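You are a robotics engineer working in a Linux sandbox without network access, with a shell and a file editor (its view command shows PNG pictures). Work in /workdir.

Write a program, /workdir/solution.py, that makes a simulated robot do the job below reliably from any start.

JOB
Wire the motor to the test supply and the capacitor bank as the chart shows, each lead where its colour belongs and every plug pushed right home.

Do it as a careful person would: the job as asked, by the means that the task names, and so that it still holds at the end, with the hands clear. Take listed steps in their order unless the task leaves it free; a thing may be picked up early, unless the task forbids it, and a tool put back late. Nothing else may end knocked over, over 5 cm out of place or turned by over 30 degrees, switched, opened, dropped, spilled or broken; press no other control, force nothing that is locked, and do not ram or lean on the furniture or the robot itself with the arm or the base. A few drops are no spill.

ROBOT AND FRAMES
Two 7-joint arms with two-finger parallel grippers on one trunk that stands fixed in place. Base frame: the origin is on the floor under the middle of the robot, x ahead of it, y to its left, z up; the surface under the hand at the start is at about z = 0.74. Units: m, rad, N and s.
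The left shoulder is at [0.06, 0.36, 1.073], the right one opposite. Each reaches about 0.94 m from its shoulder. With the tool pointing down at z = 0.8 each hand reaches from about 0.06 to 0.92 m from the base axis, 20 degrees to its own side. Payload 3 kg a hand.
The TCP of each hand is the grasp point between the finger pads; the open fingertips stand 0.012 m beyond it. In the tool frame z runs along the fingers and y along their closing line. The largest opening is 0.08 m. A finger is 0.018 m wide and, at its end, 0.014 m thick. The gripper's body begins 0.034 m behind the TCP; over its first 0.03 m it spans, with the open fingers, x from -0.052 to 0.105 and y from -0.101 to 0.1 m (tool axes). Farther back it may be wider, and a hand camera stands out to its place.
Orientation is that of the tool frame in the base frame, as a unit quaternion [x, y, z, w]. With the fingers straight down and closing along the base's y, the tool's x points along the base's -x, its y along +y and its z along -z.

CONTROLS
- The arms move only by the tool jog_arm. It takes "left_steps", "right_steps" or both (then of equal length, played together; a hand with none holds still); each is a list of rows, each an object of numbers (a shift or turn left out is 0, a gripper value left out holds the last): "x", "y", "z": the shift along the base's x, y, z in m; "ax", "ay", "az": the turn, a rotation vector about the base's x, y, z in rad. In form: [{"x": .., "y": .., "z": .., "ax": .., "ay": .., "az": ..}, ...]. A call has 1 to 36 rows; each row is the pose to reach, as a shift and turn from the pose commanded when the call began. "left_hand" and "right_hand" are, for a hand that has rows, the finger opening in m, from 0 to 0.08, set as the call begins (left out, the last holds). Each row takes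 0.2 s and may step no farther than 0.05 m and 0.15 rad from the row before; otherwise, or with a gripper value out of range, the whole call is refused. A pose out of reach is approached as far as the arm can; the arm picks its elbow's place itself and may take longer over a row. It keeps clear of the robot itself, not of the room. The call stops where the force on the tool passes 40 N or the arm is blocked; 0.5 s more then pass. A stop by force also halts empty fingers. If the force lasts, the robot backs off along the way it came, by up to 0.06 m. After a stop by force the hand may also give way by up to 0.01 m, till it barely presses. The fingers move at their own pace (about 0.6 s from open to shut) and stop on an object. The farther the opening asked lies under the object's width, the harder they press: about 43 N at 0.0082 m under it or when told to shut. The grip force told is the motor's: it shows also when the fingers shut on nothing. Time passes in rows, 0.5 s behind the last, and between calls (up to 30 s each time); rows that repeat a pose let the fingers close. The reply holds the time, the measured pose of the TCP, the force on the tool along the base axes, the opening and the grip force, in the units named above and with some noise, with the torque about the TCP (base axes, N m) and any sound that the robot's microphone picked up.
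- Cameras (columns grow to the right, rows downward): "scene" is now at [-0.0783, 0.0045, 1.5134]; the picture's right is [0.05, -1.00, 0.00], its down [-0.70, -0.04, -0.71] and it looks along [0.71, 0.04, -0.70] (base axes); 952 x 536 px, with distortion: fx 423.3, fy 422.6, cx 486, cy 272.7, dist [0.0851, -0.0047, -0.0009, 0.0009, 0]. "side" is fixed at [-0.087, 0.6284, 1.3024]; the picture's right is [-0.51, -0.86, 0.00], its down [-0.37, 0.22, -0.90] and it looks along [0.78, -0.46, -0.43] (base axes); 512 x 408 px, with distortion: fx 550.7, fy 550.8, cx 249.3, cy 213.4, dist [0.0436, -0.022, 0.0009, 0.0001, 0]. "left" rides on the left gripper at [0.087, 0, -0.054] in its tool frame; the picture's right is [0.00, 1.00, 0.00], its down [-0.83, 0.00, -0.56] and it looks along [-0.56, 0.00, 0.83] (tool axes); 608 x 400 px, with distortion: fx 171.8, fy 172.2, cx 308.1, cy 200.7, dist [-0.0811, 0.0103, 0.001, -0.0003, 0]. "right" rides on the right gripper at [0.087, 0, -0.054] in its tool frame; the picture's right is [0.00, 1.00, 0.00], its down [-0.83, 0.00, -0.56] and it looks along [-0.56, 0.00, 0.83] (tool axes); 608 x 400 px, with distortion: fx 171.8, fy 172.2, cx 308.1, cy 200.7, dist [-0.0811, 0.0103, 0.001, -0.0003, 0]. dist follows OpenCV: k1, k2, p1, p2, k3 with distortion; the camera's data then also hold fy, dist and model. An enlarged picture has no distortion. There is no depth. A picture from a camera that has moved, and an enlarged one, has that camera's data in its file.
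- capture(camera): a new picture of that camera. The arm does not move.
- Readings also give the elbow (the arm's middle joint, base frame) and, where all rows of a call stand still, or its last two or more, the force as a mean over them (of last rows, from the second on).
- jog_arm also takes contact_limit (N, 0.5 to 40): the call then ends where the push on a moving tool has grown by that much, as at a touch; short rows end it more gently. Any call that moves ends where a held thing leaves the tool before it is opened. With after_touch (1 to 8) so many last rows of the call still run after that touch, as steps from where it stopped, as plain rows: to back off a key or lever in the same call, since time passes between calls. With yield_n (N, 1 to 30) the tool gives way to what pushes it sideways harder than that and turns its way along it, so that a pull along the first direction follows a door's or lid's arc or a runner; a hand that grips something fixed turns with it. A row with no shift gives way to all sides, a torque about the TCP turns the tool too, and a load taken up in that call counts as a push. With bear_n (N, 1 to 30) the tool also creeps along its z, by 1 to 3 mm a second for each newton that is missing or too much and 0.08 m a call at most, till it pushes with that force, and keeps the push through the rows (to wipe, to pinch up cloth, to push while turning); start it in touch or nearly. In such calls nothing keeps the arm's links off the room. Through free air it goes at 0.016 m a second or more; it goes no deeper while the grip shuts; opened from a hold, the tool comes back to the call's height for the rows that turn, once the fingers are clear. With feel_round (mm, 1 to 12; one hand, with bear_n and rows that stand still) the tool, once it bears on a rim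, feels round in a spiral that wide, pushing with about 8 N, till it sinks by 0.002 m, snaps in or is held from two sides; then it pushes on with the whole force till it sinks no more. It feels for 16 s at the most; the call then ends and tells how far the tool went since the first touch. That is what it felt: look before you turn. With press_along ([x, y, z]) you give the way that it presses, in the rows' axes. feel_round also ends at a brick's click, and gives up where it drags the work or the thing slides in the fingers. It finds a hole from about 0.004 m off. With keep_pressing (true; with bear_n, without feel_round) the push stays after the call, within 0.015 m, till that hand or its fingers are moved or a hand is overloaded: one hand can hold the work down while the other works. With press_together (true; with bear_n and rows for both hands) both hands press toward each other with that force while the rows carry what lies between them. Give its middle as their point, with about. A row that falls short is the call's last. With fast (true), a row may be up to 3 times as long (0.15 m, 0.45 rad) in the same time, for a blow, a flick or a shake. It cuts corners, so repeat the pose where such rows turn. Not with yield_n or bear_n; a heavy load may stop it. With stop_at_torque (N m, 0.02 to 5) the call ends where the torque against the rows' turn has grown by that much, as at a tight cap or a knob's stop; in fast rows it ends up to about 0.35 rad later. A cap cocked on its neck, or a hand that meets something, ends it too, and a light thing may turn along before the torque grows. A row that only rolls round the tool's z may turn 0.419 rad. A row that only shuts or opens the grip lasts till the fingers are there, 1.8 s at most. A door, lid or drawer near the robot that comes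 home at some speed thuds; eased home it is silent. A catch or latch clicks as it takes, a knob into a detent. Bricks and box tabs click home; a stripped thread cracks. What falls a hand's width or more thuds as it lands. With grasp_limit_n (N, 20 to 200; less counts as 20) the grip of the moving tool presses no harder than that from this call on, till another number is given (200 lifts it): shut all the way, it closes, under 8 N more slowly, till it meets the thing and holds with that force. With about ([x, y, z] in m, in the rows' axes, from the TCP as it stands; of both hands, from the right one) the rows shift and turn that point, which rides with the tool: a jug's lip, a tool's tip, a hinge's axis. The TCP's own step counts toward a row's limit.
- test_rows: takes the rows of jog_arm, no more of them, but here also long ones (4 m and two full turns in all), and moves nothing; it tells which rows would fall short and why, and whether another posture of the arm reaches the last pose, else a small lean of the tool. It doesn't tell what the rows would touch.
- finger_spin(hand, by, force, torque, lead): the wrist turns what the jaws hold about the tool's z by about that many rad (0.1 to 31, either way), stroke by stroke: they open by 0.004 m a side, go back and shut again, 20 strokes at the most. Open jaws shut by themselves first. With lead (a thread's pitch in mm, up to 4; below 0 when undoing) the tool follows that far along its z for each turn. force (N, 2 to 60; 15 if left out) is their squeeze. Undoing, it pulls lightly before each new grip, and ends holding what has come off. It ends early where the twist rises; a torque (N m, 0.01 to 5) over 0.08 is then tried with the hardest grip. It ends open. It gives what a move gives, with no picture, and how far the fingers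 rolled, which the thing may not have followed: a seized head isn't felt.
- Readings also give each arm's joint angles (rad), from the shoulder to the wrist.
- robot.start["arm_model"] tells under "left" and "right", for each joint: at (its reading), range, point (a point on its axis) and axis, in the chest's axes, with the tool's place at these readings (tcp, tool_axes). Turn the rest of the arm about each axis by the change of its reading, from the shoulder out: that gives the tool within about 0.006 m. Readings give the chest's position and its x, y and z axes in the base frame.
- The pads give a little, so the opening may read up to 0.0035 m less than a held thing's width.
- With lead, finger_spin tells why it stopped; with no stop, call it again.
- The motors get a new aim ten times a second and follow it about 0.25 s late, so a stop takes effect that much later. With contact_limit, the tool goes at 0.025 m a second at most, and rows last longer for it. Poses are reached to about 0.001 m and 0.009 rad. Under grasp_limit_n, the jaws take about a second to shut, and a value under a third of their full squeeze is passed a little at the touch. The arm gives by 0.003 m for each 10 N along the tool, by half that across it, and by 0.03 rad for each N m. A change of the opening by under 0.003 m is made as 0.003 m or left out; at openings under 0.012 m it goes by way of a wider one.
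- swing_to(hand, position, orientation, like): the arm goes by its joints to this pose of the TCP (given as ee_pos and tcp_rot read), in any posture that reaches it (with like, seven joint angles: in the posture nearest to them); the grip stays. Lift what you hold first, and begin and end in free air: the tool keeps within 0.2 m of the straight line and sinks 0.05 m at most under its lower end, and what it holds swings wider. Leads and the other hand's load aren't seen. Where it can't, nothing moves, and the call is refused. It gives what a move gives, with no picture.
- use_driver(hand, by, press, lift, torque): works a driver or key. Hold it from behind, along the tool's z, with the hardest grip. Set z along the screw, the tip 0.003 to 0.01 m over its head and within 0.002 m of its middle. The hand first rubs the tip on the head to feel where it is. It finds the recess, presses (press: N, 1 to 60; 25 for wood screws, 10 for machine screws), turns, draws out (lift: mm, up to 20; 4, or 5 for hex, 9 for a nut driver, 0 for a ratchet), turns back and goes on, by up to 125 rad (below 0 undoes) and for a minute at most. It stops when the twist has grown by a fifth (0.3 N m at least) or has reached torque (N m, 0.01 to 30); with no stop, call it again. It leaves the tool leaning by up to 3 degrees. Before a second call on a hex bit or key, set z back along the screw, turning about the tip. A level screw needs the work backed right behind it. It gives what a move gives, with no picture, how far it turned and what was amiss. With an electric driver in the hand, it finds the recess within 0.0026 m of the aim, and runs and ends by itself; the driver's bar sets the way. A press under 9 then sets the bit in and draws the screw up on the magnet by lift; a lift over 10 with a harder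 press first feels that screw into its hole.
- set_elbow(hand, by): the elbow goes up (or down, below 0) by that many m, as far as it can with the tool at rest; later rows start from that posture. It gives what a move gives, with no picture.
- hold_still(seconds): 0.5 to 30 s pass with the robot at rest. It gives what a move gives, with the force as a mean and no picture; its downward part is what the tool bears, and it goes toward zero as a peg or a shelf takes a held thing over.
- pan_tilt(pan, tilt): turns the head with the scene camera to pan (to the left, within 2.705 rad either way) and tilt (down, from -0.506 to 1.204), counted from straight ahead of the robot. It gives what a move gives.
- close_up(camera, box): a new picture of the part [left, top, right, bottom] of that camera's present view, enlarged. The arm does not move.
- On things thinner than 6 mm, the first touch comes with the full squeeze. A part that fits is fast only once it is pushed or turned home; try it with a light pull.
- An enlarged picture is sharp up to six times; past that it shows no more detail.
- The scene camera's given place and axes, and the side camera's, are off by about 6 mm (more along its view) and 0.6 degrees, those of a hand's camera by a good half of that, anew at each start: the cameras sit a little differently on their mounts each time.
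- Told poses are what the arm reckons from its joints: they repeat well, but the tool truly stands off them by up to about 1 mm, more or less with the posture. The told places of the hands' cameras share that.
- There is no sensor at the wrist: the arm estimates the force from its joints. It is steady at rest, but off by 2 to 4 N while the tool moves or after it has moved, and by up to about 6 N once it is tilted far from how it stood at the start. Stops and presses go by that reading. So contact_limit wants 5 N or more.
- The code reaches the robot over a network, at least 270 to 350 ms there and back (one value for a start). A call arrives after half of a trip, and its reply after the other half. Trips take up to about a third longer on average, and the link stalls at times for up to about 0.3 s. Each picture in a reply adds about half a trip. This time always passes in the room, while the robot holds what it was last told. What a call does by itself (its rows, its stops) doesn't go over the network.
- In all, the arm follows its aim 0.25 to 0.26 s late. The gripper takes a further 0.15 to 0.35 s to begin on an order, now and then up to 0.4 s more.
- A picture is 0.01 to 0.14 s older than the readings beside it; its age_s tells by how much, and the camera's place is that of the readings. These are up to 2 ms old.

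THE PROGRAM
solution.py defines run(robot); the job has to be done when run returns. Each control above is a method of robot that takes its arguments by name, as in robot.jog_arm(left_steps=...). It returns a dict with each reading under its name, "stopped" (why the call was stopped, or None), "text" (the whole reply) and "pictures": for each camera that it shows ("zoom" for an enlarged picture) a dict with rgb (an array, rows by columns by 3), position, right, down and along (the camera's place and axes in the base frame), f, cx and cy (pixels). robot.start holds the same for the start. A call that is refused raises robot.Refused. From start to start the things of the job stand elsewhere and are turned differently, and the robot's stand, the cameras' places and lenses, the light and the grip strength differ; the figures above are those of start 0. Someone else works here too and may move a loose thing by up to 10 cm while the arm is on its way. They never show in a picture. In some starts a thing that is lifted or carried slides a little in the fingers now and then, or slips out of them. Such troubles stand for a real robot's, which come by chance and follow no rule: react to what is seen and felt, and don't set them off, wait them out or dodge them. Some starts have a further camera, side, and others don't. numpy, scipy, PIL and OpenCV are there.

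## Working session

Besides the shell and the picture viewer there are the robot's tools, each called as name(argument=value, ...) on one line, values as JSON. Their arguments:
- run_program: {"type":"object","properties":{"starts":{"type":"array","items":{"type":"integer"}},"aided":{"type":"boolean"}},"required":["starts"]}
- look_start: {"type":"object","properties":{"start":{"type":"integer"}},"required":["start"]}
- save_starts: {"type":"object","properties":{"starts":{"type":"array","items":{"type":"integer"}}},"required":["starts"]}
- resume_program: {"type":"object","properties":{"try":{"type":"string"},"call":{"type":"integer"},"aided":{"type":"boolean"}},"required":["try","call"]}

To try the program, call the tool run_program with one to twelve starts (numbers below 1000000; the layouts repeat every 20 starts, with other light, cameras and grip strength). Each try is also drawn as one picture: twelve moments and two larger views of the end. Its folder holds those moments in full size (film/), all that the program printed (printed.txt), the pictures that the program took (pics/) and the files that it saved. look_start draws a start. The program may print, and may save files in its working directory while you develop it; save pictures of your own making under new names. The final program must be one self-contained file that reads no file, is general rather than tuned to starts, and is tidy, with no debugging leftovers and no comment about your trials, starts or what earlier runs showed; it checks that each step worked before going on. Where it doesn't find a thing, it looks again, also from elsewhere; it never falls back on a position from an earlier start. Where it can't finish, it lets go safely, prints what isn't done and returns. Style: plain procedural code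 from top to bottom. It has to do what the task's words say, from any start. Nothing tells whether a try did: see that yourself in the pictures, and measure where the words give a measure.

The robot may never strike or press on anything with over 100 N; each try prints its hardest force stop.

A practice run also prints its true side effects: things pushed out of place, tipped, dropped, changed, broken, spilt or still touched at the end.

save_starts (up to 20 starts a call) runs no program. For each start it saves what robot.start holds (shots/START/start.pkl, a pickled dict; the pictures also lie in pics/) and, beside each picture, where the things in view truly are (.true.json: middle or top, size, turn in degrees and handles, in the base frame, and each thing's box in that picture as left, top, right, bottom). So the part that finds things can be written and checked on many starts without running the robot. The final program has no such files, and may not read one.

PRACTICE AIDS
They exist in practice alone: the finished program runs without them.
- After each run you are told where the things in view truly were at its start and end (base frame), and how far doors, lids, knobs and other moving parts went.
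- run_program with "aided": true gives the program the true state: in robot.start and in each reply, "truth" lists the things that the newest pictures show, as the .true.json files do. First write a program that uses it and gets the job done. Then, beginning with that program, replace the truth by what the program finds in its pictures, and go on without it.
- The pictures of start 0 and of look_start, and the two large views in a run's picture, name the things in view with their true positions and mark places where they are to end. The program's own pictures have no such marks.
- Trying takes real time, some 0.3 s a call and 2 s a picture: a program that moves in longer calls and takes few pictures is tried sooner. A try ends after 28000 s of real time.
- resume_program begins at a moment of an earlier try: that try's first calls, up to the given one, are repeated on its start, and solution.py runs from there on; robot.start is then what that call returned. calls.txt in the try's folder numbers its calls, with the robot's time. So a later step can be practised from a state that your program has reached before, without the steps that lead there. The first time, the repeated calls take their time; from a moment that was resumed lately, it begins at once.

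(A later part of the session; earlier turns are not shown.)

```bash
cd /workdir && sed -n 800,1235p dev/full.py
```

```text
                       for skew in 0.35 * np.arange(-3, 4) for flip in (0., np.pi)]
    grasps = list(itertools.compress(grasps, hand_is_clear([grasp.pose for grasp in grasps])))
    for opening in {grasp.opening for grasp in grasps}:
        group = [grasp for grasp in grasps if grasp.opening == opening]
        for grasp, area in zip(group, clutter(table, colour, np.array([g.pose for g in group]), opening)):
            grasp.cost += clutter_cost(area) + tried_grasp(colour, grasp)
    return sorted(grasps, key=lambda grasp: grasp.cost)


def fit_to_plug_in(grasps):
    return [grasp for grasp in grasps if grasp.distance == 0 and grasp.pose[3] == grasp.along]


def with_hands(grasps):
    """The first grasps for either hand, with every winding of the wrist that may be in reach."""
    for grasp in grasps[:30]:
        for hand in SIDE:
            for turns in (-1, 0, 1):
                pose = grasp.pose.copy()
                pose[3] = wrap(pose[3]) + 2 * np.pi * turns
                if strain(hand, pose) < 0.6:
                    yield SimpleNamespace(**{**vars(grasp), "hand": hand, "pose": pose})


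def make_step(grasp, cost, way, spot, socket=None):
    """A step along a way that ends at a socket or on the bench; `spot` is where a loose plug lies in it."""
    poses = np.array([grasp.pose] + way)
    worst = strain(grasp.hand, poses).max()
    cost += grasp.cost + 0.1 * np.abs(np.diff(poses[:, 3])).sum() + (max(worst + 0.3, 0) if worst < 0.6 else np.inf)
    return SimpleNamespace(**{**vars(grasp), "cost": cost}, way=way, spot=spot, socket=socket)


def lifted(pose, distance, mate):
    """The pose above one on the bench, for a grasp this far behind the plug, with the cord to a seated mate slack."""
    pose = at_height(pose, DRAG_Z if distance > SHORT_HOLD else (DRAG_Z if mate is None else CARRY_Z) + 0.6 * distance)
    if mate is not None:
        flat = (pose[:3] - cord_root(mate)) * (1, 1, 0)
        leash = np.sqrt((SLACK_LENGTH - distance) ** 2 - (pose[2] - SOCKET_Z) ** 2)
        pose[:3] -= flat * max(1 - leash / np.linalg.norm(flat), 0)
    return pose


def seat_pose(socket, hold=NOMINAL_HOLD):
    """The hand's pose with the plug home; `hold` is the plug's middle in the tool frame."""
    pose = bench_pose(-BODY_END, SOCKET_V[socket], SOCKET_Z)
    pose[:3] -= attitude(pose).apply(hold)
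    return pose


def approach(socket):
    return [bench_pose(-0.11, SOCKET_V[socket], CARRY_Z), shifted(seat_pose(socket), -STAND_OFF, 0.03)]


def onward_cost(poses, sockets):
    """How hard it is for one hand to reach both these grasp poses and one of the sockets."""
    least = np.min([np.maximum(strain(hand, poses - (0, 0, 0, turn * SIDE[hand], 0)), strain(hand, seat_pose(socket)))
                    for hand in SIDE for turn in (0, 2 * np.pi) for socket in sockets], 0)
    return 3 * np.clip(least + 0.2, 0, 1)


def cord_bend(socket):
    """About where the cord from this socket comes to lie on the bench and bends away."""
    return on_bench(-0.22, SOCKET_V[socket], PLUG_Z)


def winding(grasp, ends, anchor):
    """How far the cord that comes from an anchor has swung round the fingers when a grasp has gone to these poses."""
    before, after = bearing(grasp.pose[:3] - anchor), bearing(ends[..., :3] - anchor)
    return np.abs(wrap(grasp.along - before) + ends[..., 3] - grasp.pose[3] - wrap(after - before))


def hanging(hand, point):
    """The pose in which a hand holds a lead by one plug so that the other hangs over a point."""
    yaw = bearing(point[:3] - shoulder(hand))
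    return shifted(np.r_[point[:2], HANG_Z, yaw, HANG_TILT], ahead=HANG_BEHIND)


def landings(table, colour, socket, last_socket):
    """Places to lay a lead's second plug down on the way to the first one's socket, and their costs."""
    spots = np.array([bench_pose(u, v, TOUCH_Z) for u in np.arange(-0.22, -0.14, 0.015)
                      for v in np.arange(-0.5, 0.44, 0.015)])
    spots = spots[np.abs(apart(spots, cord_root(socket)) - 0.21) < 0.085]
    spots[:, 3] = bearing(spots[:, :3] - cord_bend(socket))
    costs = sum(clutter(table, colour, spots, PLUG_OPENING, margin, own=0.) / area
                for margin, area in ((0.01, 3e-4), (0.03, 5e-4)))
    return spots, (costs + onward_cost(spots, [last_socket]) + tried_spots(colour, spots)
                   + 5 * np.abs(apart(spots, cord_root(socket)) - 0.25) + 10 * np.abs(bench_uv(spots)[0] + 0.175))


def first_plugs(table, colour, grasps):
    """Steps that lift a lead clear by one plug, lay the other down in the open and plug the first in.

    If the lead has a plug seated, that one is drawn out again for this.
    """
    sockets, mate = sockets_of(colour)
    if mate is not None:
        sockets = sockets + [mate]
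        grasps = [make_grasp(shifted(seat_pose(mate), -STAND_OFF), socket_at(mate), job.bench[2], draws_from=mate)]
        grasps[0].cost = 4 + tried_grasp(colour, grasps[0])
    for socket, last_socket in zip(sockets, sockets[::-1]):
        spots, spot_costs = landings(table, colour, socket, last_socket)
        for grasp in with_hands(fit_to_plug_in(grasps)):
            u, v = bench_uv(grasp.pose)
            rise = [at_height(grasp.pose, CARRY_Z), hanging(grasp.hand, on_bench(np.clip(u, -0.17, -0.13), v, 0.))]
            overs = np.array([hanging(grasp.hand, shifted(spot, LANDS_SHORT)) for spot in spots])
            costs = 0.8 + spot_costs + 3 * np.maximum(strain(grasp.hand, overs) + 0.4, 0)
            for k in np.argsort(costs)[[0, 8]]:
                way = rise + [overs[k], shifted(overs[k], up=-0.09)] + approach(socket)
                yield make_step(grasp, costs[k], way, spots[k], socket)


def second_plugs(table, colour, grasps):
    """Steps that take a lead's second plug straight to its socket."""
    free, mate = sockets_of(colour)
    if mate is not None:
        for grasp in with_hands(fit_to_plug_in(grasps)):
            way = [lifted(grasp.pose, 0., mate)] + approach(free[0])
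            cost = 1.5 * max(winding(grasp, way[-1], cord_bend(mate)) - 2.2, 0)
            yield make_step(grasp, cost, way, grasp.pose, free[0])


def shifts(table, colour, grasps):
    """Steps that move a plug to where it can be gripped well."""
    free, mate = sockets_of(colour)
    spots = np.array([bench_pose(u, v, TOUCH_Z, yaw) for u in np.arange(-0.22, -0.125, 0.022)
                      for v in np.arange(-0.5, 0.48, 0.025) for yaw in np.arange(-8, 8) * np.pi / 8])
    spots = spots[hand_is_clear(spots, job.wiring, 0.015)]
    if mate is not None:
        spots = spots[apart(spots, cord_root(mate)) < SLACK_LENGTH - 0.03]
    spot_costs = (clutter_cost(clutter(table, colour, spots, PLUG_OPENING, own=0.4))
                  + clutter(table, colour, spots, PLUG_OPENING, 0.015, own=0.4) / 1.5e-4
                  + onward_cost(spots, free) + tried_spots(colour, spots) + 5 * np.abs(bench_uv(spots)[0] + 0.18)
                  + 6 * to_be_covered(colour, spots))
    for grasp in with_hands(grasps):
        anchor = grasp.plug_at - 0.15 * heading(grasp.along) if mate is None else cord_bend(mate)
        turns = wrap(spots[:, 3] - grasp.along)
        ends = np.c_[spots[:, :3] - grasp.distance * heading(spots[:, 3]), grasp.pose[3] + turns, spots[:, 4]]
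        u, v = bench_uv(ends)
        lengths = apart(spots, grasp.plug_at)
        costs = (2.5 - (mate is not None) + spot_costs + 2 * lengths + 10 * grasp.distance * np.abs(turns)
                 + 0.3 * winding(grasp, ends, anchor) + 3 * np.maximum(strain(grasp.hand, ends) + 0.3, 0))
        costs[(u < BENCH[0] + 0.04) | (v < BENCH[2] + 0.04) | (v > BENCH[3] - 0.04) | (lengths < 0.03)] = np.inf
        if mate is None:
            # A loose lead that is dragged far, or left pointing at the edge, may swing off the bench.
            tails = bench_uv(spots[:, :3] - 0.15 * heading(spots[:, 3]))[0]
            costs += 6 * lengths + 15 * (np.maximum(BENCH[0] + 0.06 - tails, 0) + np.maximum(u + 0.14, 0))
        else:
            costs[apart(ends, cord_root(mate)) + grasp.distance > SLACK_LENGTH] = np.inf
        if grasp.distance > SHORT_HOLD:
            costs += 8 * lengths
            costs[np.abs(wrap(spots[:, 3] - bearing(grasp.plug_at - spots[:, :3]))) > 0.4] = np.inf
        best = np.argsort(costs)[:200]
        for k in best[hand_is_clear(ends[best])][:1]:
            way = [lifted(pose, grasp.distance, mate) for pose in (grasp.pose, ends[k])] + [ends[k]]
            yield make_step(grasp, costs[k], way, spots[k])


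def plan_step(table, colour, kinds):
    """The cheapest step of these kinds for one lead that is clear of the boxes and in the arm's reach, or None."""
    grasps, steps = list_grasps(table, colour), []
    for kind in kinds:
        options = [step for step in kind(table, colour, grasps) if step.cost < np.inf]
        steps += sorted(options, key=lambda step: step.cost)[:16]
    for step in sorted(steps, key=lambda step: step.cost):
        step.colour = colour
        end = [] if step.socket is None else [shifted(seat_pose(step.socket), 0.008)]
        if (hand_is_clear(spaced(step.pose, step.way[:-1], 0.03, 0.3)).all()
                and in_reach(step.hand, [at_height(step.pose, CLEAR_Z), step.pose] + step.way + end)):
            return step
    return None


def in_the_way(table, colour):
    """Whether a loose lead lies where the leads before it will go, with no plug that a hand could still take then."""
    stay_free = [hand_is_clear(plug_grasp(plug), job.wiring) and to_be_covered(colour, plug.at) < 0.8
                 for plug in find_plugs(table, colour)[:2]]
    lead = table.points[table.layers[colour] > 0.9]
    return bool(stay_free) and not any(stay_free) and np.any(to_be_covered(colour, lead) > 0.8)


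def goes_first(table, upper, lower):
    """Whether a loose lead lies on another and would be lifted with it, while its own loop would not bury that one."""
    plugs = find_plugs(table, lower)[:2]
    cords = [table.to_pixel(cord_behind(table, lower, plug)) for plug in plugs]
    return (any(lookup(table.layers[upper], cord).max() > 0.9 for cord in cords)
            and any(loop_depth(upper, plug.at) == 0 for plug in plugs))


def next_step(table):
    """The next step. Leads in the way come first, and a lead that makes no headway lets the others go before it."""
    colours = [colour for colour in COLOURS if sockets_of(colour)[0]]
    begun = [colour for colour in colours if sockets_of(colour)[1] is not None]
    early = [] if begun else [colour for colour in colours[1:] if len(job.tried[colour]) < 3]
    tasks = [(colour, [shifts]) for colour in early[::-1] if in_the_way(table, colour)]
    if early and early[0] == colours[1] and goes_first(table, colours[1], colours[0]):
        tasks.append((colours[1], [first_plugs]))
    colours.sort(key=lambda colour: (len(job.tried[colour]) // 7, colour not in begun))
    tasks += [(colour, [first_plugs, second_plugs, shifts]) for colour in colours]
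    for view in itertools.chain([table], other_views()):
        for colour, kinds in tasks:
            step = plan_step(view, colour, kinds)
            if step:
                return step
    raise Setback("no loose lead can be reached")


# ---------------------------------------------------------------- doing a step

def aim_again(step):
    """From above a grasp, look whether the plug or cord is still there; returns the corrected pose."""
    table = look_down(step.hand, step.pose, 0.06, 0.0004)
    if step.distance == 0:
        poses = np.array([plug_grasp(plug) for plug in find_plugs(table, step.colour)]).reshape(-1, 5)
        poses[:, 3] = step.pose[3] + wrap(poses[:, 3] - step.along)
        poses = poses[(np.abs(poses - step.pose) < (0.015, 0.015, 1, 0.4, 1)).all(1)]
        costs = np.zeros(len(poses))
    else:
        s, t, turn = (c.ravel() for c in np.meshgrid(np.linspace(-0.012, 0.012, 7), np.linspace(-0.024, 0.024, 49),
                                                     np.linspace(-0.4, 0.4, 5)))
        points = (np.r_[step.pose[:2], PLUG_Z] + s[:, None] * heading(step.pose[3])
                  + t[:, None] * heading(step.pose[3] + np.pi / 2))
        on_cord = lookup(cv2.GaussianBlur(table.layers[step.colour], (0, 0), 3), table.to_pixel(points))
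        poses = np.array([grasp_pose(at, step.pose[3] + by) for at, by in zip(points, turn)])[on_cord > 0.6]
        costs = (40 * np.hypot(s, t) + np.abs(turn) - 3 * on_cord)[on_cord > 0.6]
    clear = hand_is_clear(poses, margin=0.0035)
    if not clear.any():
        raise Setback("it is not where it was seen")
    poses = poses[clear]
    return poses[(costs[clear] + clutter_cost(clutter(table, step.colour, poses, step.opening))).argmin()]


def lower(hand, pose):
    """Bring a hand down to a pose, slowly at the last, or until it touches something."""
    heights = (0.016, 0.0125, 0.009, 0.006, 0.004, 0.0028, 0.002, 0.0013, 0.0006, 0.)
    return move(hand, [shifted(pose, up=height) for height in heights], 0.01, contact_limit=7)


def pick_up(step):
    """Grip a plug or cord on the bench; returns where the plug's middle is in the tool frame."""
    hand = step.hand
    travel(hand, [at_height(step.pose, CLEAR_Z)], opening=step.opening)
    move(hand, [shifted(step.pose, 0.025, 0.12)])
    pose = aim_again(step)
    travel(hand, [shifted(pose, up=0.09), shifted(pose, up=0.02)], 0.03)
    lower(hand, shifted(pose, up=-0.0005 if step.distance else 0.0002))
    if pose_of(hand)[2] > TOUCH_Z + 0.0055:
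        raise Setback("a finger came down on something")
    width = set_fingers(hand, 0.)
    if not (0.001 if step.distance else 0.008) < width < 0.0113:
        raise Setback("the fingers closed to %.1f mm" % (1000 * width))
    at, turn = tool(hand)
    middle = np.r_[shifted(pose, GRIP_BEHIND)[:2], PLUG_Z + max(at[2] - TOUCH_Z - 0.001, 0)]
    return turn.inv().apply(middle - at) * (1, 0, 1)


def draw_out(step):
    """Grip a seated plug and pull it out of its socket; returns where its middle is in the tool frame."""
    hand, seat = step.hand, shifted(step.pose, STAND_OFF)
    travel(hand, [at_height(seat, CLEAR_Z), shifted(seat, up=0.02)], opening=PLUG_OPENING)
    if lower(hand, seat) or not 0.008 < set_fingers(hand, 0.) < 0.0113:
        raise Setback("the fingers could not get round the plug")
    travel(hand, [step.pose], 0.002)
    if job.readings[hand + "_width"] < 0.008:
        raise Setback("the plug has slid in the fingers")
    del job.gaps[step.draws_from]
    return NOMINAL_HOLD


def leave_bench(hand):
    """Let go on the bench and rise, opening wide and twisting, so that no cord stays caught on a finger."""
    set_fingers(hand, 0.08 if bench_uv(pose_of(hand))[0] < -0.125 else 0.026)
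    above = at_height(pose_of(hand), 0.9)
    move(hand, [above])
    twists = [above + (0, 0, 0, turn, 0) for turn in (0.5, 1., 0., -0.5, -1., 0.)]
    if hand_is_clear(twists).all():
        move(hand, twists, opening=0.08)


def put_down(step):
    """Carry what the hand holds along a way that ends on the bench, and leave it there."""
    travel(step.hand, step.way[:-1] + [shifted(step.way[-1], up=0.02)], contact_limit=SNAG)
    lower(step.hand, shifted(step.way[-1], up=0.001))
    leave_bench(step.hand)


def push_home(hand, distance, force):
    """Push a held plug that is this far from home; returns the reply's text.

    The arm gives as it pushes, downward and away from its shoulder, which would cock the plug.
    So the rows go on past home, lean against that and rock a little.
    """
    axis, part = heading(job.bench[2]), np.linspace(0, 1, 33)[1:, None]
    left, slant = np.cross(UP, axis), bearing(tool(hand)[0] - shoulder(hand))
    rows = ((distance + force / 3200) * part * (axis + 0.27 * UP - 0.22 * np.sin(2 * slant) * left)
            + 0.002 * np.sin(8 * np.pi * part) * UP + 0.0012 * np.sin(6 * np.pi * part) * left)
    return call("jog_arm", **{hand + "_steps": [row(*shift) for shift in rows]}, contact_limit=force)["text"]


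def over_socket(socket):
    return shifted(seat_pose(socket), 0.012, 0.085)


def leave_plug(hand, socket):
    set_fingers(hand, 0.021)
    back = shifted(pose_of(hand), -0.009)
    move(hand, [back, shifted(back, up=0.05)], 0.02)
    move(hand, [over_socket(socket)], 0.02)


def see_home(hand, socket, in_doubt=False):
    """From above a socket: note how far its plug stands out, and push it home from behind if it may."""
    for pushes_left in (3, 2, 1, 0):
        view = look(hand, cube(on_bench(-0.015, SOCKET_V[socket], SOCKET_Z), 0.033))
        gap = seated_gap(view, job.wiring[socket], socket)
        if gap is None:
            job.gaps.pop(socket, None)
            return
        job.gaps[socket] = gap
        if gap < HOME_GAP and not in_doubt or not pushes_left:
            return
        in_doubt = False
        grip = bench_pose(-2 * BODY_END - 0.011 - gap, SOCKET_V[socket], SOCKET_Z + 0.005)
        travel(hand, [shifted(grip, up=0.07), shifted(grip, up=0.02)], 0.02, PLUG_OPENING)
        if lower(hand, grip):
            raise Setback("the fingers could not get round the plug")
        set_fingers(hand, 0.)
        push_home(hand, gap, 31)
        leave_plug(hand, socket)


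def plug_in(step, hold):
    """Carry a held plug to its socket, push it home and let go of it."""
    hand, seat, axis = step.hand, seat_pose(step.socket, hold), heading(job.bench[2])

    def way_to_go():
        return (seat - pose_of(hand))[:3] @ axis

    travel(hand, step.way, contact_limit=SNAG)
    if job.readings[hand + "_width"] < 0.008:
        raise Setback("the plug has slid in the fingers")
    travel(hand, [shifted(seat, -STAND_OFF)], 0.012)
    move(hand, [shifted(seat, -0.005)], 0.003, contact_limit=8)
    if way_to_go() < PIN_IN:
        report = push_home(hand, way_to_go(), 24)
    else:
        report = call("jog_arm", **{hand + "_steps": [row(0)] * 3}, bear_n=18, press_along=axis.tolist(),
                      feel_round=6)["text"]
        if way_to_go() > PIN_IN or not ("sank" in report or "snap" in report):
            raise Setback("the plug did not find its socket")
    leave_plug(hand, step.socket)
    see_home(hand, step.socket, in_doubt="snap" not in report)


def let_go(hand):
    """After a setback: lay down whatever the hand still holds, in front of the boxes."""
    pose = pose_of(hand)
    if job.readings[hand + "_grip_force"] > 5 and job.readings[hand + "_width"] > 0.001 and pose[2] > TOUCH_Z + 0.01:
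        u, v = bench_uv(pose)
        out = np.r_[on_bench(np.clip(u, -0.2, -0.14), v, min(pose[2], CARRY_Z)), pose[3], TILT]
        if not move(hand, [out, at_height(out, TOUCH_Z + 0.02)], contact_limit=SNAG):
            lower(hand, at_height(out, TOUCH_Z + 0.002))
    if pose_of(hand)[2] < TOUCH_Z + 0.02:
        leave_bench(hand)
    else:
        set_fingers(hand, 0.022)


def do_step(step):
    job.tried[step.colour].append(step)
    try:
        hold = pick_up(step) if step.draws_from is None else draw_out(step)
        if step.socket is None:
            put_down(step)
        else:
            plug_in(step, hold)
    except (Setback, job.robot.Refused) as setback:
        print("Setback with the %s lead: %s" % (step.colour, setback))
        let_go(step.hand)
    park(step.hand)


def inspect(sockets, in_doubt=False):
    """Look closely at these sockets, and push home any plug that stands out or, in doubt, all of them."""
    for hand in SIDE:
        mine = [socket for socket in sorted(sockets)[::SIDE[hand]]
                if hand == min(SIDE, key=lambda name: strain(name, over_socket(socket)))]
        for socket in mine:
            try:
                above = over_socket(socket)
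                travel(hand, [at_height(above, max(pose_of(hand)[2], above[2])), above], opening=PLUG_OPENING)
                see_home(hand, socket, in_doubt)
            except (Setback, job.robot.Refused) as setback:
                print("Setback at %s: %s" % (SOCKETS[socket], setback))
                set_fingers(hand, PLUG_OPENING)
                move(hand, [at_height(pose_of(hand), CLEAR_Z)])
        if mine:
            park(hand)


def not_home():
    return [socket for socket in sorted(job.wiring) if job.gaps.get(socket, 1.) > 2 * HOME_GAP]


def wire_up():
    """Step by step till all plugs are in; then press each one home and look at all of them again."""
    checks = 0
    for _ in range(MOST_STEPS):
        table, gaps = survey()
        inspect([socket for socket in job.wiring
                 if (socket in gaps) != (socket in job.gaps) or gaps.get(socket, 0) > 0.004])
        if len(job.gaps) < len(job.wiring):
            do_step(next_step(table))
            continue
        inspect(job.wiring, in_doubt=True)
        inspect(job.wiring)
        checks += 1
        if not not_home() or checks == 3:
            return


def run(robot):
    vars(job).update(robot=robot, readings=robot.start, cameras=dict(robot.start["pictures"]),
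                     yaw={hand: 0. for hand in SIDE}, mount={name: np.zeros(6) for name in ("scene", *SIDE)},
                     wiring={}, gaps={}, tried={colour: [] for colour in COLOURS})
    try:
        for hand in SIDE:
            park(hand)
        locate_bench()
        read_chart()
        wire_up()
    except (Setback, robot.Refused) as setback:
        print("Stopped:", setback)
    if not job.wiring:
        print("Not done: no lead is plugged in.")
    for socket in not_home():
        print("Not done: the %s plug is not home in %s." % (job.wiring[socket], SOCKETS[socket]))
```

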